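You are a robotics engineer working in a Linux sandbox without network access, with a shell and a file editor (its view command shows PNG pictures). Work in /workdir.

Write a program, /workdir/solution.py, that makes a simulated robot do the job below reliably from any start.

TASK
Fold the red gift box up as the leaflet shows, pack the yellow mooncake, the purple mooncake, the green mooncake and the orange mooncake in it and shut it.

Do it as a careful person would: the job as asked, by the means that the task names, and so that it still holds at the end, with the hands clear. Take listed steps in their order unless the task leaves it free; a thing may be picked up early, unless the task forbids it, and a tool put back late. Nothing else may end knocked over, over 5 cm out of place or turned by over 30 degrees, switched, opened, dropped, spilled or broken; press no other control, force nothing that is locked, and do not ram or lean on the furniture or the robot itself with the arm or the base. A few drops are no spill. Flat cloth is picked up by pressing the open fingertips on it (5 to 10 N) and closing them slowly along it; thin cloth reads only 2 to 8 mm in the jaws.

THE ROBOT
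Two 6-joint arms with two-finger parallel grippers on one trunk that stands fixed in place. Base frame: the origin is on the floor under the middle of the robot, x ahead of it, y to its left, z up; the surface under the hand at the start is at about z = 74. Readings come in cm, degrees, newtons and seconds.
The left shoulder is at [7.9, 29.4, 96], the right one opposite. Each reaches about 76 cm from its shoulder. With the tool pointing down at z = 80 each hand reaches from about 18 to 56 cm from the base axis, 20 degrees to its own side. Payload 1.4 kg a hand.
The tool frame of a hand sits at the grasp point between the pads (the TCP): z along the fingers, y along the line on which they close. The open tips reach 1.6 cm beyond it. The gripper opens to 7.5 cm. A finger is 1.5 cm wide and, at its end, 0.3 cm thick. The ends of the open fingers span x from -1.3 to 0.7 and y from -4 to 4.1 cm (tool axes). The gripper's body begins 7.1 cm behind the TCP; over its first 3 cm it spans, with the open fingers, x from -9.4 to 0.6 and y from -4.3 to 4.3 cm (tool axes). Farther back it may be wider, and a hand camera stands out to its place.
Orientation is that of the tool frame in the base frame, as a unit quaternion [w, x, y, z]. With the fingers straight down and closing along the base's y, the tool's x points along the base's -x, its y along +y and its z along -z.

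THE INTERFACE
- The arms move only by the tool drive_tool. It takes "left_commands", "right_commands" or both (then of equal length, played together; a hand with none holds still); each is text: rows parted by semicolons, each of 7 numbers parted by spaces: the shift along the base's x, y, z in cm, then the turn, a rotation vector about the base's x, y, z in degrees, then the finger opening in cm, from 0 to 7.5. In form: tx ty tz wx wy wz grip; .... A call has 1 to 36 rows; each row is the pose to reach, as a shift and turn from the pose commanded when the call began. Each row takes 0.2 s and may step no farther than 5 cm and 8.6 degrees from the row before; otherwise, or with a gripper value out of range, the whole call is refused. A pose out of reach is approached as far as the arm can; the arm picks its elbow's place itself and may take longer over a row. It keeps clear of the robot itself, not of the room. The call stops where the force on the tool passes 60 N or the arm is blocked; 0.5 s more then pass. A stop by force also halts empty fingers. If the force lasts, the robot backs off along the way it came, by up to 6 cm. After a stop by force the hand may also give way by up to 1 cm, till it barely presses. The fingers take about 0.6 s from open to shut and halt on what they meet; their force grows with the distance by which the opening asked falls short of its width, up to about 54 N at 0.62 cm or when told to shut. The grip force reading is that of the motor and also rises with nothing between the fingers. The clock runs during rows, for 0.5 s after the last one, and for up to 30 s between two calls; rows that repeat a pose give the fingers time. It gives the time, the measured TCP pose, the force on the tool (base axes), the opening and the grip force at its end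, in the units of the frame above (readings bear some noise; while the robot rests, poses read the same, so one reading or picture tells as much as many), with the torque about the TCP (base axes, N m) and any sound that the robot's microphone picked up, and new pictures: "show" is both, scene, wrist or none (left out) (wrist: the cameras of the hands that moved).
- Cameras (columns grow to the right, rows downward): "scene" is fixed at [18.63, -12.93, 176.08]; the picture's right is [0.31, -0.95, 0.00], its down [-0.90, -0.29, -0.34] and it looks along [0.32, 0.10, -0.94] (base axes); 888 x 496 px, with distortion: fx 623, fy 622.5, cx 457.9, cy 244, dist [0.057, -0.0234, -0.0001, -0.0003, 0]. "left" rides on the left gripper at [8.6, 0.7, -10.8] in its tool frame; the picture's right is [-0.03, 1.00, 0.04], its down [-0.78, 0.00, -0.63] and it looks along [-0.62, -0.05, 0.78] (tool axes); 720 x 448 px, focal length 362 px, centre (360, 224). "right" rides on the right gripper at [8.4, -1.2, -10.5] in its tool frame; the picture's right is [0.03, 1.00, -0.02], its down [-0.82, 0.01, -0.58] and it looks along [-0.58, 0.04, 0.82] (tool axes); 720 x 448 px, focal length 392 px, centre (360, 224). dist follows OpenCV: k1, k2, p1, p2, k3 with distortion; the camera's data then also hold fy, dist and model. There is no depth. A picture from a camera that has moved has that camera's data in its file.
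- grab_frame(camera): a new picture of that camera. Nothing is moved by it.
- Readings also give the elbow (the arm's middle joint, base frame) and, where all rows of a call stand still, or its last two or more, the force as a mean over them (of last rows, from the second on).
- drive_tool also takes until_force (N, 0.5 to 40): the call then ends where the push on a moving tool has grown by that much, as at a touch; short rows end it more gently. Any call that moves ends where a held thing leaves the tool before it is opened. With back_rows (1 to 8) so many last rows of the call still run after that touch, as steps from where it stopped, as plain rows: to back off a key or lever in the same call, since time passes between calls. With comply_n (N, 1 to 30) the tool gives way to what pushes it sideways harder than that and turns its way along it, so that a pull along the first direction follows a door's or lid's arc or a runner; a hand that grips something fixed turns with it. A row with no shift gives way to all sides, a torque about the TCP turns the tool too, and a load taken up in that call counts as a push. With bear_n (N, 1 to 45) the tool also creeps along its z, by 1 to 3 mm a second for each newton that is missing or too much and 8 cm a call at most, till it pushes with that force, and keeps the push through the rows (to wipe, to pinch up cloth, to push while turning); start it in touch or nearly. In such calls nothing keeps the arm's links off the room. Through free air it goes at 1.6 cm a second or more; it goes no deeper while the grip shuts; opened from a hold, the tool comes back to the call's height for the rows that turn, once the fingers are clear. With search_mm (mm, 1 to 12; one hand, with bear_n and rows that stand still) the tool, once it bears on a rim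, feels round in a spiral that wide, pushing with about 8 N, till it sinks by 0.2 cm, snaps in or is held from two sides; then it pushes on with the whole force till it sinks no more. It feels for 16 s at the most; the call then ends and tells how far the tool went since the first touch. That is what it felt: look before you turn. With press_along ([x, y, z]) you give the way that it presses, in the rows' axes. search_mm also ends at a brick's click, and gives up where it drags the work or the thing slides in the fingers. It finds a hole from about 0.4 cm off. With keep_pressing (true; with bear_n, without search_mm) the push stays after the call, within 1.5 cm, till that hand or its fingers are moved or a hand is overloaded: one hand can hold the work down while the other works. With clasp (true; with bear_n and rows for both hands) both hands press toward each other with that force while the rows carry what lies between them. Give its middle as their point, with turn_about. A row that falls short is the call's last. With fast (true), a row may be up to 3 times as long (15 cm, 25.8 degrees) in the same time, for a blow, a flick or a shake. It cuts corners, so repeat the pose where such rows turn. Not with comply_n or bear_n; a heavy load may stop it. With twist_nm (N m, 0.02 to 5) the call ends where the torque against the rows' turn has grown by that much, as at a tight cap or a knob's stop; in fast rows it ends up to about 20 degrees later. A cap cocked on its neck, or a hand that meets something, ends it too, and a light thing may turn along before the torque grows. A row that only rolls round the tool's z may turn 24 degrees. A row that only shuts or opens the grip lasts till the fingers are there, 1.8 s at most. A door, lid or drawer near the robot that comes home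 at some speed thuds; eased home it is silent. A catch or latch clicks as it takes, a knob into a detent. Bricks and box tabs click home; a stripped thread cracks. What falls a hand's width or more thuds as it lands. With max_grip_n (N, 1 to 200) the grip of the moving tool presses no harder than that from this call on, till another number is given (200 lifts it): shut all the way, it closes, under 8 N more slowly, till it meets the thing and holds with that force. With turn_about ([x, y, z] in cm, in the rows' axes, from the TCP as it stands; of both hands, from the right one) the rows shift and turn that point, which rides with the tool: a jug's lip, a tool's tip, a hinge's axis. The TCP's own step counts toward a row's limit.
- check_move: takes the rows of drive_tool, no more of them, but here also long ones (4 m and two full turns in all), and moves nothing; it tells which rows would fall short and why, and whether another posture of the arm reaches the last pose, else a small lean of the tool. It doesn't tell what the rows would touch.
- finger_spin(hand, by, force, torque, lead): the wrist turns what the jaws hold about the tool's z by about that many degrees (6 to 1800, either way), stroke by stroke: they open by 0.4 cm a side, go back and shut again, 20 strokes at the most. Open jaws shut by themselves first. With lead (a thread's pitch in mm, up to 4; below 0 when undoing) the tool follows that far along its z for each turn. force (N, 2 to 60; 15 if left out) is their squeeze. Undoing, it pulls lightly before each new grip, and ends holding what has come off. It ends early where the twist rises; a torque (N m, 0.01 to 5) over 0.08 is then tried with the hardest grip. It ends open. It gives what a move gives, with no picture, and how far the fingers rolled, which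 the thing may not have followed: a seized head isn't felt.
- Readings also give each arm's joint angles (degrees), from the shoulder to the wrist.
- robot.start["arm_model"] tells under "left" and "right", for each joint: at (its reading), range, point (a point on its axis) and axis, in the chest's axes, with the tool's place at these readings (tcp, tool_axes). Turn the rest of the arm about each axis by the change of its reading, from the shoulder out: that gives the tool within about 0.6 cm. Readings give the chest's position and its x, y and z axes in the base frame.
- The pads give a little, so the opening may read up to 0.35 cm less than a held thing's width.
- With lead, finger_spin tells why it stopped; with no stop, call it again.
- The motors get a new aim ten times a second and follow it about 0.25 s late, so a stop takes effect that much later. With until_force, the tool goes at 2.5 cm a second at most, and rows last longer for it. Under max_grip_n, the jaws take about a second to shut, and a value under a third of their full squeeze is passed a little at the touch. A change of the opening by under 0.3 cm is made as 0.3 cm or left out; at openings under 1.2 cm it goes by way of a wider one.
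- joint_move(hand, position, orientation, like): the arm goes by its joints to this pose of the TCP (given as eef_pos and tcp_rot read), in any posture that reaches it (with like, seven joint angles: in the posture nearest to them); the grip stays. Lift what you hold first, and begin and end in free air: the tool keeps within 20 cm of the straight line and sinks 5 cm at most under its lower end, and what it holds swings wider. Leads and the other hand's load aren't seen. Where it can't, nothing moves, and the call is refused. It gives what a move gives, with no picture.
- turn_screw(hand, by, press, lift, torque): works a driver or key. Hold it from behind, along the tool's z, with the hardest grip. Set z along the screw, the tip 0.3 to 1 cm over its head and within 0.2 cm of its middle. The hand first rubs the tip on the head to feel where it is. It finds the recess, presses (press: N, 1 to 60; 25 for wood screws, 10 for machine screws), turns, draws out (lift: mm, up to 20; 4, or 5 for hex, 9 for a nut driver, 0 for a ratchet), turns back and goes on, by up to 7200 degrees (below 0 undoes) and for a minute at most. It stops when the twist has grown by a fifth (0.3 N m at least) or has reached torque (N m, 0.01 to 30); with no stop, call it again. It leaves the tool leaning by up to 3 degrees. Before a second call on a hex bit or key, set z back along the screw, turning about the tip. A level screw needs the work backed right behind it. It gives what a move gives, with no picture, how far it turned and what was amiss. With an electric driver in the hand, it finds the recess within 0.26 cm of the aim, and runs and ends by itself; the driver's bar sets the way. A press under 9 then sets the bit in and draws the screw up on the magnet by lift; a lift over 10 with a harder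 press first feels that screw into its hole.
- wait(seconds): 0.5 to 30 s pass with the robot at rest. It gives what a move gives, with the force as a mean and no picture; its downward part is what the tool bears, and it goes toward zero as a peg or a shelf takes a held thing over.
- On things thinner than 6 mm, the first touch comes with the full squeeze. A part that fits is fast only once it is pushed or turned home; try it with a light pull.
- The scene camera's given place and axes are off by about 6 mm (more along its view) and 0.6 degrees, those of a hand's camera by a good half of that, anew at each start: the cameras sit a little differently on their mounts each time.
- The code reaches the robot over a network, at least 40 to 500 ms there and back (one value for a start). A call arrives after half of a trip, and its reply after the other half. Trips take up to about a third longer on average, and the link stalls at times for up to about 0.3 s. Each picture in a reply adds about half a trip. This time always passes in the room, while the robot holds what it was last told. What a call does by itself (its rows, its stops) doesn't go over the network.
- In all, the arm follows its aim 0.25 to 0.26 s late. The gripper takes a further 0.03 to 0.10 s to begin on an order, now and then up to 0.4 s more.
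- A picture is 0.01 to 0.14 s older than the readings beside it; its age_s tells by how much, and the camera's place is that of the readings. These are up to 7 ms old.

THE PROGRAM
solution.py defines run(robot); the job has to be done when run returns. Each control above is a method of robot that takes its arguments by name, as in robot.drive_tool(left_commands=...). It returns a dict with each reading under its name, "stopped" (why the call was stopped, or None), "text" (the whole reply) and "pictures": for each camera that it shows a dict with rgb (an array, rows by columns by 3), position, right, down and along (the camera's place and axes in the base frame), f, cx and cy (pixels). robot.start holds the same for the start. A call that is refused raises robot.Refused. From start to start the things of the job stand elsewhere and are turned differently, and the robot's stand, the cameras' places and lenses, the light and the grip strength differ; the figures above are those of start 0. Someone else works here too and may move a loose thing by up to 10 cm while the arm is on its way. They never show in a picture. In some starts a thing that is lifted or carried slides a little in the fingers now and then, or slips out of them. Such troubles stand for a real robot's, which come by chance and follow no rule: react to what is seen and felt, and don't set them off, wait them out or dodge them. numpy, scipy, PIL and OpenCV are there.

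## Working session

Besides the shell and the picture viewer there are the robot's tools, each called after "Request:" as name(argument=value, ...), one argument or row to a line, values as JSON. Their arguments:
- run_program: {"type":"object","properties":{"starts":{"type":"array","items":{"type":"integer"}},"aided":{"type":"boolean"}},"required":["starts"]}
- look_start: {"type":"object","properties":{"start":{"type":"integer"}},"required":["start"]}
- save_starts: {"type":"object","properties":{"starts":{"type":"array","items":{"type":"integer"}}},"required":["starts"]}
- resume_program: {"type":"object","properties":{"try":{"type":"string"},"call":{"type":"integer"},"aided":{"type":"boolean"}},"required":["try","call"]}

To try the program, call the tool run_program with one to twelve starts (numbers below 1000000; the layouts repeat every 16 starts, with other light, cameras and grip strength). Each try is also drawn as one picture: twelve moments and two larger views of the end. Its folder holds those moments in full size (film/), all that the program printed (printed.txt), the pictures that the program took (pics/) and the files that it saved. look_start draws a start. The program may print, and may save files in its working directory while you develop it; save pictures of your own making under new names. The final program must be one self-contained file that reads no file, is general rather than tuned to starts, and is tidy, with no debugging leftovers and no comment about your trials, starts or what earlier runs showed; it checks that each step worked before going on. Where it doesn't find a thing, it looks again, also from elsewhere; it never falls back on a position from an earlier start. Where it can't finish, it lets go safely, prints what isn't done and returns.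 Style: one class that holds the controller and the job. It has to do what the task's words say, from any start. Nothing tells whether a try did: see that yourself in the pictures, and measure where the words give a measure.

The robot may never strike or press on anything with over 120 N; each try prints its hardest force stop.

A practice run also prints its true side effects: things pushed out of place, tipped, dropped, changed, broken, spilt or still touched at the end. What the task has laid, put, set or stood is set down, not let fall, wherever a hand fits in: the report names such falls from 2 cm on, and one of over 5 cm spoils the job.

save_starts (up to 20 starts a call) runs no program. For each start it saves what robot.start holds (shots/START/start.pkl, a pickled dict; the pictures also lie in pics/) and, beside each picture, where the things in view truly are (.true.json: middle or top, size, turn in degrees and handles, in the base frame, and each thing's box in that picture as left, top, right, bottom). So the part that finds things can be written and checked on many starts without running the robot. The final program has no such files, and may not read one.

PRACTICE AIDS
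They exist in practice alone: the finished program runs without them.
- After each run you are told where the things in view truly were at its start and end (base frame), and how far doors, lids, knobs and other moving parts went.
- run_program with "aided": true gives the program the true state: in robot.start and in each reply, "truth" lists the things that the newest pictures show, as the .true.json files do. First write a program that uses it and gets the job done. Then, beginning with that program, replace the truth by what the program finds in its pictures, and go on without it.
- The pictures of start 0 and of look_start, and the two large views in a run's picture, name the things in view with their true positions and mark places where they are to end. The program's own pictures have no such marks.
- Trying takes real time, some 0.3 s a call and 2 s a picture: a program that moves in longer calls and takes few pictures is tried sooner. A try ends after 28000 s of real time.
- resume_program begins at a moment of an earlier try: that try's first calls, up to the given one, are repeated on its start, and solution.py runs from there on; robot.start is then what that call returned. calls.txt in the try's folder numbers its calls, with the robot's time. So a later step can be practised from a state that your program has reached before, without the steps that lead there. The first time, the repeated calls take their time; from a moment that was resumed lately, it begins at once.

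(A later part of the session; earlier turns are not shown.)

```bash
cd /workdir && cat src/d_job.py | cut -c1-200 | head -c 29500
```

```text
    # ------------------------------------------------------------------------ handling

    def park(self, hand):
        self.travel(hand, Way((33, 34, 97), tool(0, 15), 7.5), WORLD)

    @staticmethod
    def gazing(axes, target, distance=30):
        """The waypoint from which the hand's camera has the target in clear view beside the open fingers."""
        return Way(target - axes @ (distance * np.array([-.42, 0, .9]) + (8.4, .8, -12.3)), axes, 7.5)

    def survey(self):
        """Finds the blank and learns, by looking at it from several sides, where the hands truly are."""
        views = [self.view(camera, picture) for camera, picture in self.robot.start['pictures'].items()]
        self.find_blank(views)
        self.observe(views=views)
        self.find_leaflet(views)
        self.park('right')
        seen = []
        for hand in SIDE:
            views = []
            for yaw, ahead, inward, distance in ((-10, 20, 25, 30), (-65, 25, 0, 30), (-30, 25, -15, 34), (15, 10, 25, 34)):
                self.travel(hand, self.gazing(tool(yaw - SIDE[hand] * self.state[3], ahead, inward), (5, 3, 0), distance))
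                views.append(self.view(hand))
                self.observe(views=views[-1:])
            self.find_fingertips(views)
            self.travel(hand, Way((38, 30, 99), tool(-25, 30), 7.5), WORLD)
            seen.append(self.view(hand))
            self.park(hand)
        seen.append(self.view('scene'))
        if self.observe(views=seen[-1:]) < .5:
            raise Unfinished('the blank is not to be seen')
        self.find_leaflet(seen)
        self.table_front = self.on_table(self.obstacles('left')[0].data)[:, 0].min() - 1

    def hold_down(self, hand, at, axes, grip=6, force=22):
        """Pins the card to the table with both fingertips."""
        spot = np.array([*at, CARD])
        self.travel(hand, Way(spot + 4 * Z, axes, grip))
        self.move(hand, Way(spot + Z), Way(spot), Way(), Way(push=-force * Z), speed=1)

    def hold_floor(self, hand):
        """Pins the box by its floor, on the hand's own side."""
        way = self.roomiest(hand, [Way(np.array([x, 5.5, CARD]), tool(yaw, ahead, inward), 4) for ahead in (28, 35, 20)
                                   for yaw in (-45, -20, -70, -90) for inward in (0, -12) for x in (0, -1.5, 1.5)], 3.5)
        self.hold_down(hand, way.at[:2], way.axes, way.grip, 28)

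    def slide_box(self, hand, goal, pull=0):
        """Slides the box, which the hand holds, over the table to a place."""
        start, way = self.state[:4].copy(), Way(*self.tip(hand, self.aim[hand]))
        held = self.tip(hand)[0]
        span = goal[:3] + turn(Z * goal[3]) @ way.at - start[:3] - turn(Z * start[3]) @ way.at
        push = self.push[hand] + pull * span / np.linalg.norm(span)
        places = np.linspace(start, goal, 3 + int(np.linalg.norm(span) / .8 + abs(goal[3] - start[3]) / 3))
        self.play(hand, [(self.solve(hand, way, place), self.grip[hand], push) for place in places])
        self.state[:4] = goal + np.r_[(self.frame(hand, goal)[1] @ (self.tip(hand, place=goal)[0] - held))[:2], 0, 0]
        self.aim[hand] = self.motors(hand)
        self.expect(slide=2)

    def slide_blank(self, hand, goal):
        self.hold_down(hand, (FLOOR_X - 1.2, 0), tool(0, 20), 7.5, 7)
        self.slide_box(hand, goal, 6)
        self.let_up(hand)
        self.observe(hand, 'scene')

    def let_up(self, hand, height=4):
        self.move(hand, Way(push=0 * Z), Way(self.tip(hand)[0] + height * Z))
        self.idle.add(hand)

    def lever(self, hand, panel, spot, length, axes, bias=0):
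        """Bends a flat flap up: one finger pins the card at the crease, the other's pad lifts the edge."""
        span = min(7.5, length + 1.6)
        edge = np.array([spot[0], spot[1] + length, 0])

        def tilted(angle, about, reach, **more):
            return Way(about + turn(X * (angle + bias)) @ Y * reach, turn(X * (angle + bias)) @ axes, **more)

        self.park(OTHER[hand])
        beside = tilted(-4.5, edge + .9 * Y, -span / 2, grip=span)
        self.travel(hand, beside._replace(at=beside.at + 4 * Z))
        self.move(hand, Way(beside.at + Z), speed=1)
        self.settle(hand)
        self.move(hand, Way(beside.at - .15 * Z), Way(), Way(push=-2 * Z), Way(beside.at + (0, -1.2, -.15), push=-2 * (Y + Z)), speed=.4)
        edge[1] = self.tip(hand)[0][1] + span / 2
        self.move(hand, tilted(-4, edge, -span / 2, push=-5 * Z), Way(push=-26 * Z))
        for step in range(1, 5):
            span -= .31
            rows = self.rows(hand, [tilted(step - 4.4, edge, -span / 2)] * 3)
            self.play(hand, rows + [(rows[-1][0], span, rows[-1][2])] * 3, max_grip_n=10)
        span = self.width(hand)
        rows = self.rows(hand, [tilted(angle, edge - span * Y + CARD * Z, span / 2) for angle in np.r_[0:4:.5, 5:48:9j]])
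        self.play(hand, [(motors, self.grip[hand], push) for motors, _, push in rows])
        self.dwell(3)
        self.play(hand, [(self.aim[hand], span, -2 * Z)] * 2)
        self.move(hand, Way(self.tip(hand)[0] + Z, grip=7.5, push=0 * Z), Way(self.tip(hand)[0] + 5 * Z))
        self.expect({panel: 18})
        self.inspect(hand, panel)

    def inspect(self, hand, *panels):
        """Looks at these panels, from further sides too while their creases stay in doubt."""
        spin, shift = self.posed(hand, panels[0], {})
        target = spin[:, :2] @ (PANELS[panels[0]].outline.mean(0) * (1, SIDE[hand])) + shift
        obstacles = self.obstacles(hand)
        ways = [self.gazing(tool(yaw, ahead, inward), target, 31) for ahead in (15, 0, 30, 45, 60)
                for yaw, inward in ((-60, 0), (-20, 20), (-95, 0))]
        for way in sorted(ways, key=lambda way: -min(0, round(self.room(hand, way, obstacles) - 1)))[:3]:
            self.travel(hand, way)
            if self.observe(hand, 'scene') > .6 and all(self.doubt[CREASE[name], CREASE[name]] < 16 for name in panels):
                break
        self.idle.add(hand)

    def squeeze(self, hand, force, opening=0):
        self.play(hand, [(self.aim[hand], opening, self.push[hand])] * 5, max_grip_n=force)

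    def dwell(self, seconds=5):
        """Gives a bent crease the time to set."""
        self.take(self.robot.wait(seconds=seconds))

    def posed(self, hand, panel, angles):
        """The turn and the shift of a panel at these crease angles, in the terms of the hand's waypoints."""
        state = np.r_[WORLD, self.state[4:20]]
        for name, value in angles.items():
            state[CREASE[name]] = value
        mirror = np.array([1, SIDE[hand], 1])
        spin, shift = (part[NAMES.index(panel)] for part in panel_frames(state))
        return mirror[:, None] * spin * mirror, shift * mirror

    def hooked(self, hand, panel, edge, angles, axes, force=0, gap=0, grip=2.5):
        """The waypoint at which the pad of the hindmost finger bears a panel's edge, and later its tip the face."""
        spin, shift = self.posed(hand, panel, angles)
        out = np.cross(Z, PANELS[panel].axis) * (1, SIDE[hand], 1)
        spoke, face = spin @ out, spin[:, 2]
        on_pad = spoke @ out > -axes[:, 2] @ out
        forward = -np.sign(axes[:, 1] @ out) * axes[:, 1]
        pad = np.cross(forward, np.cross(out, Z)) if on_pad else spoke
        depth = np.interp(spoke @ out, (.25, .7), (1.2, 2))
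        at = spin @ (*edge, 0) + shift - depth * pad - (gap + .1) * face + forward * grip / 2
        return Way(at, axes, grip, (force * face - 2 * (spoke[2] < .6) * spoke) * (gap <= 0))

    def against(self, hand, panel, spot, angle, axes, depth=0, gap=0, others=()):
        """The waypoint at which the shut fingers hold a panel at an angle from its outside.

        They touch it near `spot` of the flat blank, `depth` above their tips."""
        state = np.r_[WORLD, self.state[4:20]]
        for name, value in {**dict(others), panel: angle}.items():
            state[CREASE[name]] = value
        index, (_, pivot, hinge, outline) = NAMES.index(panel), PANELS[panel]
        mirror = np.array([1, SIDE[hand], 1])
        spin, shift = (part[index] for part in panel_frames(state))
        spin, spot = mirror[:, None] * spin, np.array([*spot, 0]) * mirror
        edges = FINGER_EDGES @ axes.T @ spin
        level = edges[FINGER_EDGES[:, 2] == -depth]
        weights = np.exp(5 * level[:, 2])
        tip = spot - weights @ level / weights.sum()
        edges += tip
        over = (BOUNDS[index, :, :2] @ edges[:, :2].T < BOUNDS[index, :, 2:]).all(0)
        tip[2] -= edges[over, 2].max(initial=0) + gap
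        strain = max(0, angle - max(self.angle(panel), set_after(angle))) * (gap <= 0)
        force = SPRING * np.ptp(outline @ hinge[:2]) * strain / np.cross(hinge, spot - pivot)[2]
        return Way(spin @ tip + shift * mirror, axes, 0, force * spin[:, 2])

    @staticmethod
    def spread(way, grip):
        """The waypoint with the jaws open and the inner finger where the shut ones were."""
        return way._replace(at=way.at + way.axes[:, 1] * grip / 2, grip=grip)

    @staticmethod
    def on_wing(lid, wing, out, grip, wall=None):
        """The waypoint with the jaws astride a wing, for these slopes of the lid, the wing and the back wall."""
        wall = lid if wall is None else wall
        rise, face = turn(-Y * lid)[:, ::2].T
        spoke, across = cos(wing) * Y + sin(wing) * face, sin(wing) * Y - cos(wing) * face
        along = -cos(12) * spoke + sin(12) * rise
        at = ((FLOOR_X, LID_Y, CARD / 2) + turn(-Y * wall) @ X * WALL + 6.5 * rise + out * spoke
              - across * (grip - CARD) / 2)
        return Way(at, np.array([np.cross(across, along), across, along]).T, grip, face * wall / 30)

    def lift_back_wall(self, hand):
        """Lifts the lid, and the back wall with it, by one of its wings."""
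        helper, wing = OTHER[hand], hand + ' lid wing'
        self.lever(hand, wing, (20, LID_Y), WING, tool(0, 28))
        under = self.on_wing(0, 37, 0, 4.5)
        self.travel(hand, under._replace(at=under.at + 7.5 * Y + 3 * Z))
        self.hold_down(helper, (1, 2), tool(-45, 28))
        self.move(hand, Way(under.at + 7 * Y + .4 * Z), Way(under.at + 4.5 * Y + .4 * Z),
                  self.on_wing(0, 37, 3.5, 4.5), self.on_wing(0, 40, 1.8, 3), self.on_wing(0, 42, 1.8, CARD), speed=.7)
        self.squeeze(hand, 25)
        for part in np.linspace(0, 1, 13)[1:].reshape(3, 4):
            self.move(hand, *(self.on_wing(78 * t, 42, 1.8, 0, 95 * t) for t in part), speed=1)
        self.dwell()
        self.move(hand, Way(grip=3, push=0 * Z), self.on_wing(50, 35, 2.5, 3)._replace(push=0 * Z), Way(self.on_wing(50, 30, 8, 3).at))
        self.expect({wing: 20, 'back wall': 42, 'lid': 0})
        self.observe(hand, helper, 'scene')
        self.let_up(helper)

    def push_back_wall(self, hand, angle=112):
        """Reaches in behind the half-raised back wall and folds it beyond upright."""
        helper, start = OTHER[hand], self.angle('back wall')

        def behind(angle, gap=0):
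            way = self.against(hand, 'back wall', (11.6, 7), angle, tool(0, 0, 60), gap=gap)
            return self.spread(way, 3 * (angle < 85 and not gap))

        entry = np.array([14, 8, 2.1]) if start < 45 else behind(start, 1.5).at
        self.hold_down(helper, (-3.5, 3), tool(-10, 36), 6)
        self.travel(hand, Way(entry + (0, 10, 3), behind(0).axes, 3))
        self.move(hand, Way(entry + 8 * Y), Way(entry))
        self.move(hand, *map(behind, np.linspace(max(50, start), angle, 12)), speed=.7)
        self.dwell(8)
        self.move(hand, *(behind(a, .3) for a in np.linspace(angle, set_after(angle) - 10, 8)))
        self.move(hand, Way(self.tip(hand)[0] + (1, 11, 2)))
        self.expect({'back wall': set_after(angle), 'lid': 0})
        self.inspect(hand, 'back wall')
        self.let_up(helper)

    def push_front_wall(self, hand):
        """Takes the edge of the front wall on a finger's pad and folds the wall over."""
        helper, axes, pressing = OTHER[hand], tool(-90, 22, -30), tool(-90, 27, -5)

        def behind(angle, gap=0):
            force = min(angle / 17, 4.3)
            return self.hooked(hand, 'front wall', (-FLOOR_X - WALL, 3.5), {'front wall': angle}, axes, force, gap, 6 - min(angle, 60) / 60)

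        def on_lid(drop):
            spin, shift = self.posed(helper, 'lid', {'back wall': self.angle('back wall') - drop})
            return Way(spin @ (15.5, 5, CARD + .2) + shift, tool(-70, 27, -12), 0)

        under = self.spread(Way(np.array([-FLOOR_X - WALL, 3.5, .8]), axes), 6)
        self.travel(hand, Way(under.at + (-1.2, 0, 3), axes, 6))
        self.move(hand, Way(under.at - 1.2 * X), speed=.7)
        self.settle(hand)
        self.travel(helper, on_lid(-15))
        self.move(helper, on_lid(0), on_lid(13), speed=.5)
        self.move(hand, Way(under.at + 2.2 * X), speed=.7)
        self.move(helper, on_lid(0), on_lid(-20), speed=.5)
        self.hold_down(helper, (3.8, 7), pressing, 3.5, 30)
        self.expect({'front wall': 20}, spread=5)
        self.observe(hand, helper, 'scene')
        self.follow(hand, map(behind, np.linspace(max(20, self.angle('front wall')), 137, 16)))
        self.move(hand, behind(150)._replace(push=(12, 0, -33)))
        self.dwell(8)
        self.move(hand, *(behind(angle, .5) for angle in range(140, 70, -15)))
        self.move(hand, Way((-FLOOR_X - 2, 3.5, WALL - 1.5), tool(-90, 22), 7), Way((-FLOOR_X - 4.2, 3.5, WALL - 1.5)), speed=.7)
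        self.move(hand, Way(self.tip(hand)[0] + (1, 0, 4)))
        self.expect({'front wall': 85, 'left front ear': -40, 'right front ear': -40})
        self.observe(hand, helper, 'scene')
        self.let_up(helper)

    def fold_ear(self, hand, wall, angle=150):
        """Turns an ear of a standing wall in, and so far beyond that it stays along the floor's edge."""
        ear, end, start = f'{hand} {wall} ear', END[wall], -48 * (wall == 'front')

        def behind(angle, gap=0):
            axes = tool(np.clip((angle - 35) / 2, 0, 50), 0, 55) if end > 0 else tool(-85, 48, np.interp(angle, (50, 140), (-22, 15)))
            spot = 9.4 if end > 0 else -np.interp(angle, (0, 70), (8.1, 9.6))
            return self.against(hand, ear, (spot, EAR_Y + 4.2), angle, axes, 0, gap)

        first = behind(start, 1.2)
        self.travel(hand, first._replace(at=first.at + (0, 5, 3)))
        self.move(hand, Way(first.at + (end, 5, 0)), first)
        self.follow(hand, map(behind, np.arange(angle, start + 10, -14)[::-1]))
        self.dwell()
        self.move(hand, *(behind(a, .3) for a in np.linspace(angle - 10, 60, 6)))
        self.move(hand, Way(self.tip(hand)[0] + (0, 2, 4)))
        self.expect({ear: set_after(angle)})
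        self.inspect(hand, ear)

    def astride_ear(self, hand, wall, fold=90, grip=0):
        ear = hand + ' back ear'
        spin, shift = self.posed(hand, ear, {'back wall': wall, ear: fold})
        return Way(spin @ (9.5, EAR_Y + 3.5, CARD / 2) + shift, tool(0, wall - 44), grip)

    def hold_ear(self, hand):
        """Pinches the back wall's folded ear, the handle by which the wall is righted and the box held."""
        way = self.astride_ear(hand, self.angle('back wall'), self.angle(hand + ' back ear'), 3)
        self.travel(hand, way._replace(at=way.at - 5.5 * way.axes[:, 2]))
        self.move(hand, way, speed=1)
        self.settle(hand)
        self.squeeze(hand, 50)
        self.lower_ear(hand, 72)
        self.inspect(OTHER[hand], OTHER[hand] + ' outer wall')

    def lower_ear(self, hand, wall):
        """Turns the back wall to an angle by the ear that the hand holds."""
        (at, axes), hinge, start = self.tip(hand), PANELS['back wall'].pivot, self.angle('back wall')
        for angle in np.linspace(start, wall, 3)[1:]:
            spin = turn(Y * (start - angle))
            self.move(hand, Way(hinge + spin @ (at - hinge), spin @ axes, 0, (30 - angle) / 7 * Z), speed=.5)
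        self.expect({'back wall': wall, hand + ' back ear': 90}, 1, 5)

    def hold_front(self, hand):
        """Pins the box at the foot of the front wall, which the jaws hold a little short of upright."""
        def astride(angle, height, grip):
            spin, shift = self.posed(hand, 'front wall', {'front wall': angle})
            return Way(spin @ (-FLOOR_X - height, 4, CARD / 2) + shift, tool(-90, 20, angle - 90), grip)

        start = self.angle('front wall')
        self.travel(hand, astride(start, 8.5, 3.5))
        self.move(hand, astride(start, 5, 3.5), astride(84, 2, 3), speed=1)
        self.settle(hand)
        self.move(hand, astride(84, 1.2, 1.5), speed=.5)
        self.squeeze(hand, 30)
        self.move(hand, astride(84, .3, 0))
        self.expect({'front wall': 84}, 1, 3)

    def release_ear(self, hand):
        self.move(hand, Way(push=0 * Z), Way(grip=2), Way())
        at, axes = self.tip(hand)
        self.move(hand, Way(at - 3 * axes[:, 2] + 4 * Z))

    def raise_side(self, hand):
        """Stands a side wall up by the edge of its inner half."""
        chain = [f'{hand} {name}' for name in SIDE_WALL]
        start = [self.angle(name) for name in chain]

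        def lifted(angle, gap=0):
            angles = dict(zip(chain, np.maximum(start, (angle, angle / 6, 20 * (angle > 5)))))
            return self.hooked(hand, chain[2], (-1, FLOOR_Y + FLAP), angles, tool(0, 22, 32), angle / 90, gap, 4)

        first = lifted(0)
        first.at[2] = max(first.at[2], 1.3)
        self.travel(hand, Way(first.at + (0, 2.2, 3), first.axes, first.grip))
        self.move(hand, Way(first.at + 2.2 * Y), speed=.7)
        self.settle(hand)
        self.move(hand, first, Way(), Way(), *map(lifted, range(10, 91, 10)), speed=.7)
        self.dwell()
        self.move(hand, *(lifted(angle, .6) for angle in range(80, 39, -10)))
        self.move(hand, Way(self.tip(hand)[0] + (0, 2, 4)))
        self.expect(dict(zip(chain, (55, 5, 12))))
        self.observe(hand, OTHER[hand], 'scene')

    def roll_side(self, hand):
        """Rolls a side wall's inner half over the ears with one finger while the other holds the outer half."""
        chain = [f'{hand} {name}' for name in SIDE_WALL]
        start = [self.angle(name) for name in chain]

        def rolled(outer, bend, lean, gap=0):
            top = max(bend / 3, bend - 90)
            spin, shift = self.posed(hand, chain[2], dict(zip(chain, (outer, top, bend - top))))
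            at = spin @ (np.interp(bend, (30, 110), (.5, 2.8)), FLOOR_Y + FLAP - 1.5, -.2 - gap) + shift
            return self.spread(Way(at, tool(0, 45, lean), push=-3 * Z * (bend > 100)), (10.1 - at[1]) / cos(lean) if bend > 95 else 6)

        first = rolled(start[0], start[1] + start[2], 40, 1.5)
        self.travel(hand, first._replace(at=first.at + (0, 2, 2)))
        self.move(hand, first)
        self.settle(hand)
        self.move(hand, rolled(55, 15, 40), rolled(60, 20, 40), rolled(70, 25, 40), rolled(82, 28, 40), rolled(86, 50, 40), speed=.7)
        for bend, lean in ((70, 36), (90, 30), (110, 24), (135, 18), (155, 10), (170, 0)):
            self.move(hand, rolled(88, bend, lean), speed=.5, max_grip_n=10)
            if bend == 110 and hand == self.first:
                self.lower_ear(OTHER[hand], 91)
        self.squeeze(hand, 10)
        self.squeeze(hand, 40)
        self.expect(dict(zip(chain, (90, 58, 122))), 1, 2)

    def seat_tabs(self, hand):
        """Presses the rolled wall down with the palm while the inner finger alone holds its tabs over the slots."""
        def bearing_down(force, outward=0):
            axes = tool(0, 47) @ turn(-X * 5 * (outward > 0))
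            return Way((-3.4, 9.4, WALL + 2 * CARD) - axes @ HEEL, axes, 2.2, outward * Y - force * Z)

        self.clicks, self.contact[hand], self.grip[hand] = 0, HEEL, 1.2
        self.move(OTHER[hand], Way(push=-20 * Z))
        for outward in (8, 10, 7, 12):
            for force in (6, 14, 22, 30, 37):
                if not self.clicks:
                    self.move(hand, bearing_down(force, outward), speed=.4)
                    self.dwell(1.5)
        self.move(hand, bearing_down(34, 2))
        self.dwell(4)
        self.move(hand, bearing_down(15), bearing_down(0))
        self.move(OTHER[hand], Way(push=0 * Z))
        return self.clicks > 0

    def let_go(self, hand, grip, away):
        self.move(hand, Way(push=0 * Z), Way(grip=grip), Way(), Way(self.tip(hand)[0] + away))
        self.idle.add(hand)

    def hold_wall(self, hand):
        """Pins the finished tray by its side wall, in front of the wing."""
        way = Way(np.array([-1.5, EAR_Y, 3.9]), tool(0, 46), 3)
        self.travel(hand, way._replace(at=way.at + (-2, 0, 4.5)))
        self.move(hand, way, speed=1)
        self.settle(hand)
        self.squeeze(hand, 50)
        self.move(hand, Way(push=-16 * Z))

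    def twist(self, hand, flap):
        """Pinches a flap of the upright lid and turns it over."""
        spot, most = ((RIDGE + 2.2, 6.2), 116) if flap == 'tuck flap' else ((FLOOR_X + WALL + 4.5, LID_Y + 2.8), 104)

        def pinching(angle, grip=0, away=0):
            spin, shift = self.posed(hand, flap, {flap: angle})
            return Way(spin @ (np.array([*spot, CARD / 2]) + away * Y) + shift, spin @ turn(Y * 90) @ tool(-90, 72), grip)

        start, rest = self.angle(flap), set_after(most)
        self.travel(hand, pinching(start, 4, 6))
        self.move(hand, pinching(start, 4), speed=1)
        self.settle(hand)
        self.squeeze(hand, 50)
        self.move(hand, *map(pinching, np.linspace(start, most, 9)), speed=.7)
        self.dwell()
        self.move(hand, *map(pinching, np.linspace(most, rest, 4)), Way(grip=3), Way(), pinching(rest, 3, 6))
        self.expect({flap: rest})

    def fold_wing(self, hand):
        """Turns a wing round onto the lid and presses it flat there, so that it springs back only to upright."""
        wing = hand + ' lid wing'
        if self.angle(wing) < 60:
            self.twist(hand, wing)
        spin, shift = self.posed(hand, 'lid', {})
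        crease = spin @ (FLOOR_X + WALL + 4.8, LID_Y, 0) + shift

        def sweeping(before, beside, grip, push=(0, 0)):
            return self.spread(Way(crease + (-before, beside, 0), tool(-90, 71), push=-np.array([*push, 0])), grip)

        self.travel(hand, sweeping(3.3, 6.5, 5.2))
        self.move(hand, sweeping(3.3, 3, 5.2))
        self.follow(hand, [sweeping(3.7, 1, 5.2, (.8, 2.5)), sweeping(3.7, 0, 5.2, (.2, 3)),
                           sweeping(3.5, -1.3, 4.6, (0, 3)), sweeping(2.7, -2.4, 3, (0, 3))])
        self.move(hand, sweeping(1.2, -3.1, 1.3, (0, 1.5)), speed=.6, max_grip_n=15)
        self.squeeze(hand, 50)
        self.dwell(10)
        self.move(hand, sweeping(3, -2.5, 4), sweeping(3.7, 0, 5), sweeping(3.7, 6, 5))
        self.expect({wing: 100})
        self.inspect(hand, wing)

    def shut_lid(self, hand):
        """One hand rides the ridge of lid and tuck down while the other steers the tuck in behind the front wall."""
        helper, tuck = OTHER[hand], self.angle('tuck flap')

        def riding(lid, force=0, gap=0):
            spin, shift = self.posed(hand, 'lid', {'lid': lid})
            slope = lid + self.angle('back wall') - 90
            fore, aft = np.tan(np.radians(np.minimum([slope + tuck - 90, 90 - slope], 80)))
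            behind = np.clip(4.5 * fore / (fore + aft), .8, 2.4)
            drop = min((4.5 - behind) * fore, behind * aft)
            return Way(spin @ (RIDGE, 4.5, 0) + shift + (behind - 2.25, 0, gap + .3 - drop),
                       tool(-90, np.interp(lid, (0, 50, 90), (55, 38, 30))), 4.5, force * spin[:, 2])

        def steering(x, force=0):
            return Way(np.array([x, 4, WALL + .9]), tool(-90, 36, -19), 0, force * X)

        start = self.angle('lid')
        self.travel(hand, riding(start, 0, 3))
        self.move(hand, riding(start, 0, 1))
        self.move(hand, *(riding(lid, 1) for lid in np.linspace(start, 53, 8)), speed=.6)
        self.travel(helper, steering(-13))
        self.expect({'lid': 53}, spread=5)
        self.observe(hand, helper, 'scene')
        self.move(hand, riding(53, 3))
        self.follow(helper, (steering(x, force) for x, force in ((-10, .5), (-8.5, 3.5), (-7.5, 4), (-6.5, 4), (-5.6, 4), (-5.5, 4))))
        self.follow(hand, (riding(lid, 3.5) for lid in (58, 64, 70, 76)))
        self.move(helper, steering(-11))
        self.follow(hand, (riding(lid, 3.5) for lid in (82, 88)))
        self.move(hand, riding(92, 20))
        self.dwell(10)
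        self.let_up(hand)
        self.idle.add(helper)
        self.expect({'lid': 89, 'tuck flap': 91})
        self.inspect(hand, 'lid')
```

```bash
cd /workdir && cat src/e_cake.py src/f_main.py
```

```text
    # ------------------------------------------------------------------------ the mooncakes

    def on_table(self, points):
        """Points in the frame of the leaflet, which stands square at the back of the table."""
        return (points - self.leaflet[:3]) @ turn(Z * self.leaflet[3])

    @staticmethod
    def nearer_hand(place):
        return 'left' if place[1] > 0 else 'right'

    def sight(self, name, view, ruled_out):
        """The place in a view that looks most like this cake and is not known to be something else."""
        best = .3, None
        for square in self.squares(view, np.array([40, 0, self.state[2]]), 75, .35, [self.cake_size - .1], range(0, 90, 15)):
            back, side, _ = self.on_table(square.place[:3])
            score = square.score - abs(np.log(square.hue / CAKE_HUES[name]))
            if (self.table_front - 8 < back < 25 * (abs(side) > LEAFLET_HALF + 12) and abs(side) < 65
                    and .5 < square.hue / CAKE_HUES[name] < 1.55 and score > best[0] - .25 * (best[1] is None)
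                    and all(np.linalg.norm(square.place[:2] - other[:2]) > 4 for other in [*self.cakes.values(), *ruled_out])):
                best = score, square.place
        return best[1]

    def measure(self, view, place):
        """Fits a square block to the edges near a place; gives nothing unless it is the block of a cake."""
        pose, chance = self.camera_pose(self.state, view), np.random.default_rng(0)
        image = np.log(view.picture['rgb'].astype(np.float32) + 15)
        unit = np.array([(x, y, z) for z in (1, 0) for x, y in ((.5, -.5), (.5, .5), (-.5, .5), (-.5, -.5))])
        starts, ends = np.r_[0:8, 0:4], np.array([1, 2, 3, 0, 5, 6, 7, 4, 4, 5, 6, 7])

        def corners(blocks):
            x, y, heading, size, height = blocks.T[..., None]
            u, v = size * unit[:, 0], size * unit[:, 1]
            return np.stack([x + u * cos(heading) - v * sin(heading), y + u * sin(heading) + v * cos(heading),
                             place[2] + height * unit[:, 2]], -1)

        def rate(blocks, reach):
            points = corners(blocks)
            facing = ((points[:, :4] - points[:, [3, 0, 1, 2]]) * (pose[0] - points[:, :4])).sum(2) > 0
            pixels = project(view.picture, pose, points)
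            along = pixels[:, ends] - pixels[:, starts]
            length = np.linalg.norm(along, axis=2) + 1e-6
            normal = (along[..., ::-1] * (reach, -reach) / length[..., None])[:, :, None]
            line = pixels[:, starts, None] + along[:, :, None] * np.linspace(.08, .92, 8)[:, None]
            smooth = cv2.GaussianBlur(image, (0, 0), reach / 2)
            one, other, free = (sample(plane, spots.reshape(len(blocks), -1, 2)).reshape(len(blocks), 12, 8, -1)
                                for plane, spots in ((smooth, line + normal), (smooth, line - normal), (view.free, line)))
            step = ((one - other) * (free > 0)).mean(2)
            step = np.linalg.norm(2 * step - 1.3 * step.mean(2, keepdims=True), axis=2)
            weight = np.c_[facing | True, facing, (facing != np.roll(facing, 1, 1)) / 2]
            return (weight * step / (step + .25)).sum(1) / weight.sum(1)

        blocks = np.c_[place[:2] + chance.uniform(-2.5, 2.5, (9000, 2)), chance.uniform(0, 90, 9000),
                       np.tile((self.cake_size, CAKE_HEIGHT), (9000, 1))]
        for reach in (5, 4, 3, 2.5, 2, 1.6, 1.4, 1.2):
            scores = rate(blocks, reach)
            best = blocks[np.argsort(-scores)[:int(3 * reach ** 2)]]
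            blocks = best[chance.integers(len(best), size=1500)] + chance.normal(size=(1500, 5)) * (1, 1, 15, .8, .4) * reach / 30
            blocks[:, 3:] = np.clip(blocks[:, 3:], (4.9, 2.1), (6.2, 2.8))
        x, y, heading, size, _ = best[0]
        top = corners(best[:1])[0, :4]
        colour = np.median(sample(view.picture['rgb'], project(view.picture, pose, (.78 * top + .22 * top.mean(0))[None])), 1)
        hue, saturation, _ = cv2.cvtColor(colour[None].astype(np.float32), cv2.COLOR_RGB2HSV)[0, 0]
        if scores.max() > .52 and 13 < hue < 342 and saturation > .15:
            return Square(scores.max(), np.array([x, y, place[2], place[3] + wrap(heading - place[3], 90)]), size, hue)

    def look_at(self, place):
        """A view of a place on the table from above."""
        hand = self.nearer_hand(place)
        frame = np.r_[place[:3], bearing(*(place[:3] - shoulder(hand))[:2])]
        ways = [self.gazing(tool(yaw, ahead), 0 * Z, distance) for distance in (28, 36) for ahead in (20, 35, 5, 50)
                for yaw in (0, -40, 40)]
        self.travel(hand, self.roomiest(hand, ways, place=frame), frame)
        self.idle.add(hand)
        return self.view(hand)

    def locate(self, name):
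        """Finds a cake from close by: where it lay last, else where a camera shows it, else by a search."""
        hint, ruled_out = self.cakes.pop(name, None), []
        search = [np.array([x, k * y, self.state[2]]) for x, y in ((48, 28), (28, 38), (60, 10), (50, 48), (15, 52)) for k in (1, -1)]
        for _ in range(30):
            hint = self.sight(name, self.view('scene'), ruled_out) if hint is None else hint
            if hint is None and not search:
                break
            view = self.look_at(search.pop(0) if hint is None else hint)
            if hint is not None:
                cake = self.measure(view, hint)
                if cake:
                    self.cakes[name], self.cake_size = cake.place, cake.size
                    return
                ruled_out.append(hint)
            hint = self.sight(name, view, ruled_out)
        raise Unfinished(f'the {name} mooncake is not to be found')

    def grasps(self, aheads):
        """Waypoints with the jaws astride a cake, in the cake's frame."""
        return [Way(turn(Z * yaw) @ (min(.3, (25 - ahead) / 30), 0, .7), tool(yaw, ahead), 7.5)
                for ahead in aheads for yaw in (0, 90, -90, 180)]

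    def pick(self, name, aheads):
        """Takes a cake gently and lifts it; tells the hand, and its pose in the frame of the cake."""
        for _ in range(5):
            self.locate(name)
            place = self.cakes.pop(name)
            hand = self.nearer_hand(place)
            way = self.roomiest(hand, self.grasps(aheads), 3.5, place)
            self.cakes[name] = place
            self.travel(hand, way._replace(at=way.at + 5.5 * Z), place)
            self.settle(hand)
            cake = self.measure(self.view(hand), place)
            self.idle.add(hand)
            if not cake or np.linalg.norm(cake.place[:2] - place[:2]) > 1.5 or abs(cake.place[3] - place[3]) > 10:
                continue
            place = cake.place
            del self.cakes[name]
            self.move(hand, way._replace(at=way.at + 2.6 * Z), place=place, speed=1)
            self.settle(hand)
            self.move(hand, way, place=place, speed=.7)
            self.squeeze(hand, CAKE_GRIP)
            self.squeeze(hand, CAKE_GRIP)
            held = Way(*self.tip(hand, place=place))
            self.move(hand, Way(way.at + 4 * Z), place=place, speed=.7)
            if self.holds_cake(hand):
                quarter = turn(-Z * 90 * round(bearing(*held.axes[:2, 1]) / 90 - 1))
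                self.idle.discard(hand)
                self.carried[hand] = name
                return hand, Way(quarter @ held.at, quarter @ held.axes)
            self.cakes[name] = place
            self.move(hand, Way(grip=7.5))
        raise Unfinished(f'the {name} mooncake cannot be picked up')

    def holds_cake(self, hand):
        return abs(self.width(hand) - self.cake_size) < .7

    def put(self, hand, held, place, height, short=0):
        """Sets the cake down, `short` of its place, and slides it home; tells whether it was held to the end."""
        name = self.carried[hand]
        self.travel(hand, held._replace(at=held.at + (-short, 0, height)), place)
        self.settle(hand)
        kept = self.holds_cake(hand)
        if kept:
            self.move(hand, Way(held.at + (-short, 0, .5)), place=place, speed=.7)
            self.settle(hand)
            self.move(hand, Way(held.at + .3 * Z), Way(), Way(held.at - .1 * Z), Way(), place=place, speed=.3)
            self.move(hand, Way(grip=self.width(hand) + .9), Way(), Way(), place=place)
            self.move(hand, Way(held.at + (-short, 0, height + 1)), place=place, speed=1)
        del self.carried[hand]
        self.move(hand, Way(grip=7.5))
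        self.cakes[name] = place
        self.idle.add(hand)
        return kept

    def ease(self, place, aheads):
        """How freely a cake at this place can be taken with the fingers at each of these slopes."""
        hand = self.nearer_hand(place)
        obstacles = self.obstacles(hand)
        return min(max(self.room(hand, way, obstacles, 3.5, place) for way in self.grasps([ahead])) for ahead in aheads)

    @staticmethod
    def clear_by(place, boxes):
        """How far a place lies outside the room that the hands need around the box at any of its places."""
        x, y, _ = np.array([(place[:3] - box[:3]) @ turn(Z * box[3]) for box in boxes]).T
        return np.max([np.abs(y) - 36, -21 - x, x - 36], 0).min()

    def set_aside(self, name, boxes):
        """Moves a cake to where it is out of the way and easy to take up again."""
        for _ in range(4):
            start = self.cakes.pop(name)
            for hand in SIDE:
                self.park(hand)
            if self.clear_by(start, boxes) > -1.5 and self.ease(start, SLOPES) > 0:
                self.cakes[name] = start
                return
            spots = []
            for back, side in np.mgrid[self.table_front + 5:5:3, -54:55:3].reshape(2, -1).T:
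                at = self.leaflet[:3] + turn(Z * self.leaflet[3]) @ (back, side, 0)
                hand = self.nearer_hand(at)
                out = (at - shoulder(hand))[:2]
                gap = min([np.linalg.norm(at - other[:3]) for other in self.cakes.values()])
                cost = (4 * max(0, -self.clear_by(at, boxes)) + 20 * max(0, 11 - gap) + abs(np.linalg.norm(out) - 42) / 4
                        + max(0, abs(side) - 48) + 100 * (hand != self.nearer_hand(start)))
                spots.append((cost, *at, bearing(*out)))
            spot = max((np.array(spot[1:]) for spot in sorted(spots)[:12]), key=lambda spot: min(.5, self.ease(spot, SLOPES)))
            self.cakes[name] = start
            self.put(*self.pick(name, (25, 12, 40, 0, 52)), spot, 4)
            self.locate(name)

    def pack(self, name, end, side):
        """Lays a cake into a quarter of the box, as far back as it goes, so that the tuck finds room in front."""
        hand, held = self.pick(name, [SLOPES[end > 0]])
        size = self.width(hand) + .05
        self.expect()
        self.inspect(OTHER[hand], 'front wall')
        x = FLOOR_X - CARD / 2 - size * (1 - end / 2)
        place = np.r_[self.state[:3] + turn(Z * self.state[3]) @ (x, side * (size / 2 + .9), CARD), self.state[3]]
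        return self.put(hand, held, place, WALL + 1.5, 1.2 if end > 0 else FLOOR_X - CARD / 2 - size)

    # ------------------------------------------------------------------------ the job

    def until(self, aim, done, action, tries=3):
        """Repeats an action until its aim is met."""
        for attempt in range(tries):
            if done():
                return
            action(attempt)
        if not done():
            raise Unfinished(f'could not {aim}')

    def bend(self, panel, least, action):
        self.until('fold the ' + panel, lambda: self.angle(panel) > least, action)

    def bench(self):
        """The place for the box at which both hands reach all round it."""
        def cost(place):
            corners = self.on_table(place[:3] + np.array([(-12.7, 12, 0), (-12.7, -12, 0), (-5, 24, 0), (-5, -24, 0),
                                                          (21, 10, 0), (21, -10, 0)]) @ turn(Z * place[3]).T)[:, 0]
            return (np.sum(((place - (44, 0, place[2], 0)) / (2, 4, 1, 7)) ** 2) + np.linalg.norm(place[:2] - self.state[:2]) / 5
                    + max(0, self.table_front - corners.min()) ** 2 / 4 + max(0, corners.max()) ** 2 / 4)

        return min((np.array([x, y, self.state[2], heading]) for x in range(40, 50) for y in range(-8, 9, 2)
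                    for heading in range(-15, 16, 3)), key=cost)

    def make_room(self):
        for name in CAKE_HUES:
            self.locate(name)
        boxes = self.state[:4].copy(), self.bench()
        for name in sorted(self.cakes, key=lambda name: -self.clear_by(self.cakes[name], boxes)):
            self.set_aside(name, boxes)

    def fold_end_walls(self):
        self.expect()
        self.inspect('left', 'back wall')
        hand = self.first = max(SIDE, key=self.wing_room)
        self.bend('back wall', 25, lambda attempt: self.lift_back_wall(hand))
        self.bend('back wall', 55, lambda attempt: self.push_back_wall(hand))
        bench = self.bench()
        self.until('slide the box into reach', lambda: (np.abs(self.state[:4] - bench) < (2, 3, 9, 7)).all(),
                   lambda attempt: self.slide_blank(hand, bench), 5)
        self.bend('front wall', 75, lambda attempt: self.push_front_wall('left'))

    def wing_room(self, hand):
        obstacles = self.obstacles(hand)[0], np.array([[0, 0, 0, 0]])
        ways = [Way(np.array([20, 11, 0]), tool(0, 28, inward), 7) for inward in (5, -48)]
        ways += [self.on_wing(78 * t, 42, 1.8, 0, 95 * t) for t in (0, .5, 1)]
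        return sum(self.room(hand, way, obstacles, 9) for way in ways)

    def fold_ears(self):
        for hand in SIDE:
            self.bend(hand + ' inner wall', 10, lambda attempt: self.lever(hand, hand + ' inner wall', (-1, 16.8), 6.1, tool(0, 25)))
        for hand in (OTHER[self.first], self.first):
            self.hold_floor(OTHER[hand])
            for wall in END:
                self.bend(f'{hand} {wall} ear', 75, lambda attempt: self.fold_ear(hand, wall))
            if hand != self.first:
                self.let_up(OTHER[hand])

    def fold_side_walls(self):
        first, second = self.first, OTHER[self.first]
        self.bend(first + ' outer wall', 35, lambda attempt: self.raise_side(first))
        if self.angle('front wall') < 78:
            self.hold_front(first)
            self.let_go(first, 3.5, 5 * Z)
        self.let_up(second)
        self.inspect(first, first + ' outer wall')
        self.hold_ear(second)
        self.roll_sides()

    def roll_sides(self):
        first, second = self.first, OTHER[self.first]
        self.roll_side(first)
        self.release_ear(second)
        self.expect({'back wall': 83}, 1, 3)
        self.inspect(second, 'front wall')
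        self.hold_front(second)
        self.latch(first)
        self.let_go(second, 3, 8 * Z)
        self.squeeze(first, 30)
        self.move(first, Way(push=-18 * Z))
        self.inspect(second, second + ' outer wall')
        self.bend(second + ' outer wall', 35, lambda attempt: self.raise_side(second))
        self.roll_side(second)
        self.latch(second)
        self.let_go(first, 2.5, (-3, 0, 8))
        self.squeeze(second, 40)
        self.slide_box(second, np.array([44.5, 0, self.state[2], 0]))
        self.let_go(second, 2.5, (-3, 0, 8))
        self.expect({'lid': 0})
        self.inspect(first, 'lid')

    def latch(self, hand):
        if not self.seat_tabs(hand):
            raise Unfinished(f'the tabs of the {hand} wall did not click')
        angles = dict(zip([f'{hand} {name}' for name in (*SIDE_WALL, 'front ear', 'back ear')] + ['front wall'],
                          (89.6, 87, 93, 89.6, 89.6, 88)))
        self.locked |= set(angles)
        self.expect(angles, 1, 1)

    def pack_cakes(self):
        waiting = list(CAKE_HUES)
        for end, side in ((1, 1), (1, -1), (-1, 1), (-1, -1)):
            name = max(waiting, key=lambda name: side * np.sign(self.cakes[name][1]) * 50 + end * self.cakes[name][0])
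            if not any(self.pack(name, end, side) for _ in range(4)):
                raise Unfinished(f'the {name} mooncake keeps slipping')
            waiting.remove(name)

    def fold_lid_flaps(self):
        for hand in SIDE:
            self.expect()
            self.inspect(hand, 'lid')
            self.hold_wall(OTHER[hand])
            self.expect()
            self.inspect(hand, 'lid')
            self.bend('tuck flap', 50, lambda attempt: (self.twist(hand, 'tuck flap'), self.inspect(hand, 'tuck flap', 'lid')))
            self.bend(hand + ' lid wing', 90, lambda attempt: self.fold_wing(hand))
            self.let_go(OTHER[hand], 3, (-2, 0, 5))

    def close_box(self):
        self.expect()
        self.inspect('left', 'lid')
        self.shut_lid('right')

    def run(self):
        steps = {'find the blank': self.survey, 'find the mooncakes and make room': self.make_room,
                 'stand the front and back walls up': self.fold_end_walls, 'turn the ears in': self.fold_ears,
                 'roll the side walls over': self.fold_side_walls, 'pack the mooncakes': self.pack_cakes,
                 'fold the wings and the tuck': self.fold_lid_flaps, 'shut the lid': self.close_box}
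        try:
            for aim, step in list(steps.items()):
                step()
                del steps[aim]
        except (Unfinished, self.robot.Refused) as trouble:
            print(f'Stopped, as {trouble}. Not done: {"; ".join(steps)}.')
        for hand in SIDE:
            self.park(hand)


def run(robot):
    GiftBoxJob(robot).run()
```

```bash
cd /workdir && cat dev.py ed.py sim.py t18.py; ls runs | tail -8; ls runs/088_start0 | head -30
```

```text
from job import *
import pickle,time,os,sys,traceback,shutil
np.set_printoptions(suppress=True,linewidth=220,precision=1)
def fm(v): return ','.join('%.1f'%x for x in v)
def ab(n): return ''.join(x[0] for x in n.split()) if n!='lid' else 'lid'
class Spy:
    def __init__(s,robot,job): s.robot=robot;s.job=job;s.start=robot.start;s.Refused=robot.Refused
    def __getattr__(s,n):
        f=getattr(s.robot,n)
        def g(**k):
            s.job.n+=1;r=f(**k);s.job.note(r);return r
        return g
class Dev(GiftBoxJob):
    def __init__(s,robot):
        s.n=0;s.T={};s.fresh={};s.f=open('log.txt','w');s.nobs=0
        super().__init__(Spy(robot,s));s.note(robot.start);shutil.copy('/workdir/job.py','job_used.py')
    def log(s,*a): print(*a,file=s.f,flush=True)
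    def note(s,r):
        for e in r.get('truth') or []:
            n=e['name'].replace('red gift box ','');s.T[n]=e;s.fresh[n]=s.n
        ex={k:v for k,v in r.items() if not k.startswith(('left_','right_','chest','stopped in')) and 'allow a turn' not in k and k not in('text','t','truth','pictures','arm_model') and v}
        if ex: s.log('   !!',ex)
        elif re.search('click|thud|crack|sound|heard',r.get('text','')): s.log('   !! snd',re.findall('.{0,30}(?:click|thud|crack).{0,30}',r['text']))
    def tru(s,since,changed=False):
        o=[];last=s.__dict__.setdefault('last',{})
        for n,e in s.T.items():
            if s.fresh[n]<since: continue
            if 'now' in e: v='%s=%.0f'%(ab(n),e['now']);key=np.array([e['now']/2.])
            elif n=='red gift box': v='box(%.1f %.1f %.1f %d t%d)'%(*e['centre'],e['yaw']+90,e['tilt']);key=np.r_[np.array(e['centre'])*4,e['yaw']/1.5,e['tilt']/1.5]
            elif 'cake' in n: v='%s(%.1f %.1f %.1f %d t%d)'%(n[:3],*e['centre'],e['yaw'],e['tilt']);key=np.r_[np.array(e['centre'])*4,e['yaw']/2,e['tilt']/2]
            else: continue
            if n not in last or np.abs(key-last[n]).max()>=1:
                if n in last or 'now' not in e or abs(e['now'])>2: o.append(v)
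                last[n]=key
        return ' '.join(o)
    def play(s,hand,rws,**k):
        rows={hand:rws}
        who=[f.name for f in traceback.extract_stack() if f.name not in('play','move','<lambda>')][-1];info=[]
        for h,R in rows.items():
            ob=s.obstacles(h);c=np.min([s.clearance(h,m,g,ob,0 if who=='travel' else 9) for m,g,_ in R[::2]+R[-1:]],0);M=np.array([m for m,_,_ in R])
            lim=''.join(str(i+1) for i in np.flatnonzero(((M<=LOWEST+.01)|(M>=HIGHEST-.01)).any(0)))
            info.append(' '.join('%s:%.1f'%(n,v) for n,v in zip(('arm','card','table','trunk','leaf'),c) if v<(.5 if n!='card' or who=='travel' else -9))+(' LIM'+lim if lim else ''))
        try: super().play(hand,rws,**k)
        finally:
            for h,i in zip(rows,info):
                open('joints.txt','a').write(' '.join(map(str,[s.n,who,h,*s.aim[h].round(2),*s.motors(h).round(2),*s.drag[h].round(2),*s.push[h].round(1)]))+'\n')
                p=s.tip(h)[0];e=p-s.tip(h,s.aim[h])[0];t=s.tru(s.n);dull=who in('travel','let_up','hold_down') and not i and not t and np.abs(e).max()<1.3
                s.log('%s%3d %s'%('.' if dull else ' ',s.n,who[:9]),h[0],fm(p),'e',fm(e),'w%.1f'%s.width(h),'F%.1f'%np.linalg.norm(s.push[h]) if who=='follow' else '',i,t)
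    def view(s,*a):
        v=super().view(*a);t=s.tru(s.n)
        if t: s.log(' %3d view'%s.n,t)
        return v
    def observe(s,*cams,views=()):
        n0=s.n;views=list(views)+[s.view(c) for c in cams];t=time.process_time()
        pickle.dump(dict(state=s.state.copy(),doubt=s.doubt.copy(),T={k:v for k,v in s.T.items() if s.fresh[k]>=n0},reading={k:v for k,v in s.reading.items() if k!='pictures'},cakes=s.cakes,red_level=s.red_level,
            views=[(v.camera,dict(v.picture,rgb=cv2.imencode('.jpg',v.picture['rgb'],[1,97,cv2.IMWRITE_JPEG_SAMPLING_FACTOR,cv2.IMWRITE_JPEG_SAMPLING_FACTOR_444])[1])) for v in views]),open('obs%03d.pkl'%s.n,'wb'))
        r=super().observe(views=views);b=s.T.get('red gift box');sd=np.sqrt(np.diag(s.doubt))
        d=s.state[:4]-(np.r_[b['centre'][:2],b['centre'][2]-.15,b['yaw']+90] if b else 0)
        s.log(' %3d OBS %s %.2f'%(s.n,''.join(v.camera[0] for v in views),r),fm(d),*['%s=%.0f%s%s'%(ab(n),s.angle(n),'?' if sd[i]>4 else '','(%.0f)'%s.T[n]['now'] if s.fresh.get(n,-1)>=n0 and abs(s.T[n]['now']-s.angle(n))>3 else '') for n,i in CREASE.items() if abs(s.angle(n))>3 or (s.fresh.get(n,-1)>=n0 and abs(s.T[n]['now'])>3)],'%.1fs'%(time.process_time()-t))
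        s.mark()
        return r
    def go(s,steps,resume=None):
        if resume:
            d=pickle.load(open('/workdir/runs/%s/at%03d.pkl'%resume,'rb'));d.pop('T');d.pop('fresh');s.__dict__.update(d)
        for st in steps:
            s.log('==',st,'from call',s.n,'t',s.reading['t'])
            try: exec(st,globals(),dict(s=s))
            except Exception: s.log('EXC',repr(sys.exc_info()[1]),[(f.name,f.lineno) for f in traceback.extract_tb(sys.exc_info()[2])][2:]);break
            s.mark()
    def mark(s):
        pickle.dump({k:v for k,v in s.__dict__.items() if k not in('robot','f','reading')},open('at%03d.pkl'%s.n,'wb'))
    def measure(s,view,place):
        r=super().measure(view,place);T=[(np.linalg.norm(place[:2]-e['centre'][:2]),k,e) for k,e in s.T.items() if 'cake' in k]
        if T: d,k,e=min(T,key=lambda t:t[0]);s.log(' %3d MEAS'%s.n,k[:3],'d%.1f'%d,'%.2f err %s y%.0f sz%.1f h%d'%(r.score,fm(r.place[:2]-e['centre'][:2]),wrap(r.place[3]-e['yaw'],90),r.size-e['size'][0],r.hue) if r else 'NONE')
        return r
    def until(s,aim,*a):
        s.log('--',aim,s.n);s.mark();super().until(aim,*a)
    def wall(s,h,tag):
        o,t,i=[s.T[h+' '+n]['now'] for n in SIDE_WALL]
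        s.log('  W',tag,'w%.2f'%s.width(h),o,t,'Y%.3f'%(9.8+6.3*cos(o)+.7*cos(o+t)+6.4*cos(o+t+i)),'z%.3f'%(6.3*sin(o)+.7*sin(o+t)+6.4*sin(o+t+i)-.15*abs(cos(o+t+i))),s.T[h+' back ear']['now'],s.T['red gift box']['tilt'],s.clicks or '')
    def dwell(s,*a):
        super().dwell(*a);f=sys._getframe(1)
        if f.f_code.co_name=='seat_tabs' and s.T: s.wall(f.f_locals['hand'],fm(s.push[f.f_locals['hand']]))
    def snap(s,h,name,target,half=40):
        v=s.view(h);P=s.frame(h)[0]+s.frame(h)[1]@target;px=project(v.picture,s.camera_pose(s.state,v),P)
        im=cv2.getRectSubPix(v.picture['rgb'],(3*half,2*half),tuple(map(float,px)))
        cv2.imwrite(name+'.png',cv2.resize(im,(600,400),interpolation=cv2.INTER_CUBIC)[...,::-1])
ALL='s.survey();s.make_room();s.fold_end_walls();s.fold_ears();s.fold_side_walls();s.pack_cakes();s.fold_lid_flaps();s.close_box()'
def rep(f,a,b):
    f=f if '.' in f else 'src/'+{'a':'a_head','b':'b_see','c':'c_move','d':'d_job','e':'e_cake','f':'f_main'}[f]+'.py'
    s=open(f).read();assert s.count(a)==1,(f,a,s.count(a));open(f,'w').write(s.replace(a,b))
def fn(f,name,b):
    import re
    f=f if '.' in f else 'src/'+{'a':'a_head','b':'b_see','c':'c_move','d':'d_job','e':'e_cake','f':'f_main'}[f]+'.py'
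    s=open(f).read();m=re.search(r'^    def %s\(.*?\n(?=\n*(    def |    @|    # ---|\S|\Z))'%name,s,re.S|re.M);assert m,name
    open(f,'w').write(s[:m.start()]+b.strip('\n')+'\n'*bool(b)+s[m.end()+(not b):])
from job import *
import traceback,tr
np.set_printoptions(suppress=True,linewidth=220,precision=1)
def fm(v): return ','.join('%.1f'%x for x in v)
class R: pass
class Sim(GiftBoxJob):
    def __init__(s,place=(44,0,74,0),**ang):
        r=R();r.start=tr.start(0);s.aim=None;r.Refused=KeyError
        super().__init__(r);s.state[:4]=place;s.leaflet=np.array([80,0,74,0.]);s.warn=[];s.set(**ang)
        for h in SIDE: s.aim[h]=s.solve(h,Way((33,34,97),tool(0,15)),WORLD)
    def set(s,**ang):
        for n,i in CREASE.items():
            a=''.join(x[0] for x in n.split()) if n!='lid' else 'lid'
            if a in ang: s.state[i]=ang[a]
            if n[:4] in('left','righ') and a[1:] in ang: s.state[i]=ang[a[1:]]
    def motors(s,h): return s.aim[h] if s.aim else super().motors(h)
    def width(s,h): return s.grip[h]
    def put(s,h,way,tips=False):
        m=s.solve(h,way);s.aim[h]=m;s.grip[h]=way.grip if way.grip is not None else s.grip[h];at,ax=s.tip(h)
        c=s.clearance(h,m,s.grip[h],s.obstacles(h),0 if tips else 9)
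        return np.r_[np.linalg.norm(at-way.at),np.linalg.norm(turn_of(ax@way.axes.T)),c]
    def gaps(s,h,skip=2.0):
        "gap of the hand (without the last cm of the fingers) to each panel"
        b=s.body(h);tip,ax=true_links(s.state,h,s.aim[h])[3];b=b[(b[:,:3]-tip)@ax[:,2]<-skip]
        T,S=panel_frames(s.state);o={}
        for i,n in enumerate(NAMES):
            l=(b[:,:3]-S[i])@T[i];out=np.maximum((BOUNDS[i,:,:2]@l[:,:2].T-BOUNDS[i,:,2:]).max(0),0)
            o[n]=(np.hypot(out,l[:,2]-.15)-.15-b[:,3]).min()
        return o
    def near(s,h,lim=.3,skip=2.0): return ' '.join('%s:%.1f'%(''.join(x[0] for x in n.split()),g) for n,g in s.gaps(h,skip).items() if g<lim)
    def solve(s,h,way,place=None):
        m=super().solve(h,way,place);at,ax=s.tip(h,m,place)
        s.miss=np.maximum(getattr(s,'miss',0),[np.linalg.norm(at-way.at),np.linalg.norm(turn_of(ax@way.axes.T))]);return m
    def play(s,h,rows,**k):
        who='>'.join(f.name for f in traceback.extract_stack() if f.name not in('play','move','<module>','<lambda>','attempt'))
        ob=s.obstacles(h);c=np.min([s.clearance(h,m,g,ob,0 if who.endswith('travel') else 9) for m,g,_ in rows[::2]+rows[-1:]],0)
        w=' '.join('%s:%.1f'%(n,v) for n,v in zip(('arm','card','table','trunk','leaf'),c) if v<(.3 if n!='card' or who.endswith('travel') else -9))
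        if s.miss[0]>.3 or s.miss[1]>5: w+=' miss %.1fcm %.0fdeg'%tuple(s.miss)
        if getattr(s,'watch',None) and not who.endswith('travel'):
            o={}
            for r in rows:
                s.aim[h],s.grip[h]=r[:2]
                for n,g in s.gaps(h).items(): o[n]=min(g,o.get(n,9))
            w+=''.join(' %s:%.1f'%(''.join(x[0] for x in n.split()),g) for n,g in o.items() if g<1.2 and re.search(s.watch,n))
        if w: s.warn.append('%s %s %s'%(who,h[0],w))
        s.miss=np.zeros(2);s.aim[h],s.grip[h],s.push[h]=rows[-1]
    def settle(s,h): pass
    def view(s,*a): pass
    def observe(s,*a,**k): s.doubt=np.diag(np.minimum(np.diag(s.doubt),1));return .9
    def dwell(s,*a): pass
from sim import *
for x,hd in ((44.5,0),):
    s=Sim((x,0,74,hd),bw=88,fw=88,fe=90,be=90,ow=90,wt=90,iw=90)
    s.fold_lid_flaps();s.close_box();print('#',x,hd)
    for w in s.warn: print('  ',w.split('>',1)[1].replace('bend>until>','')[:110])
081_start0
082_start0
083_start0
084_start0
085_start0
086_start0
087_start0
088_start0
at405.pkl
at429.pkl
at443.pkl
calls.txt
film
film.png
job_used.py
joints.txt
log.txt
obs405.pkl
obs429.pkl
obs443.pkl
pics
printed.txt
solution.py
```

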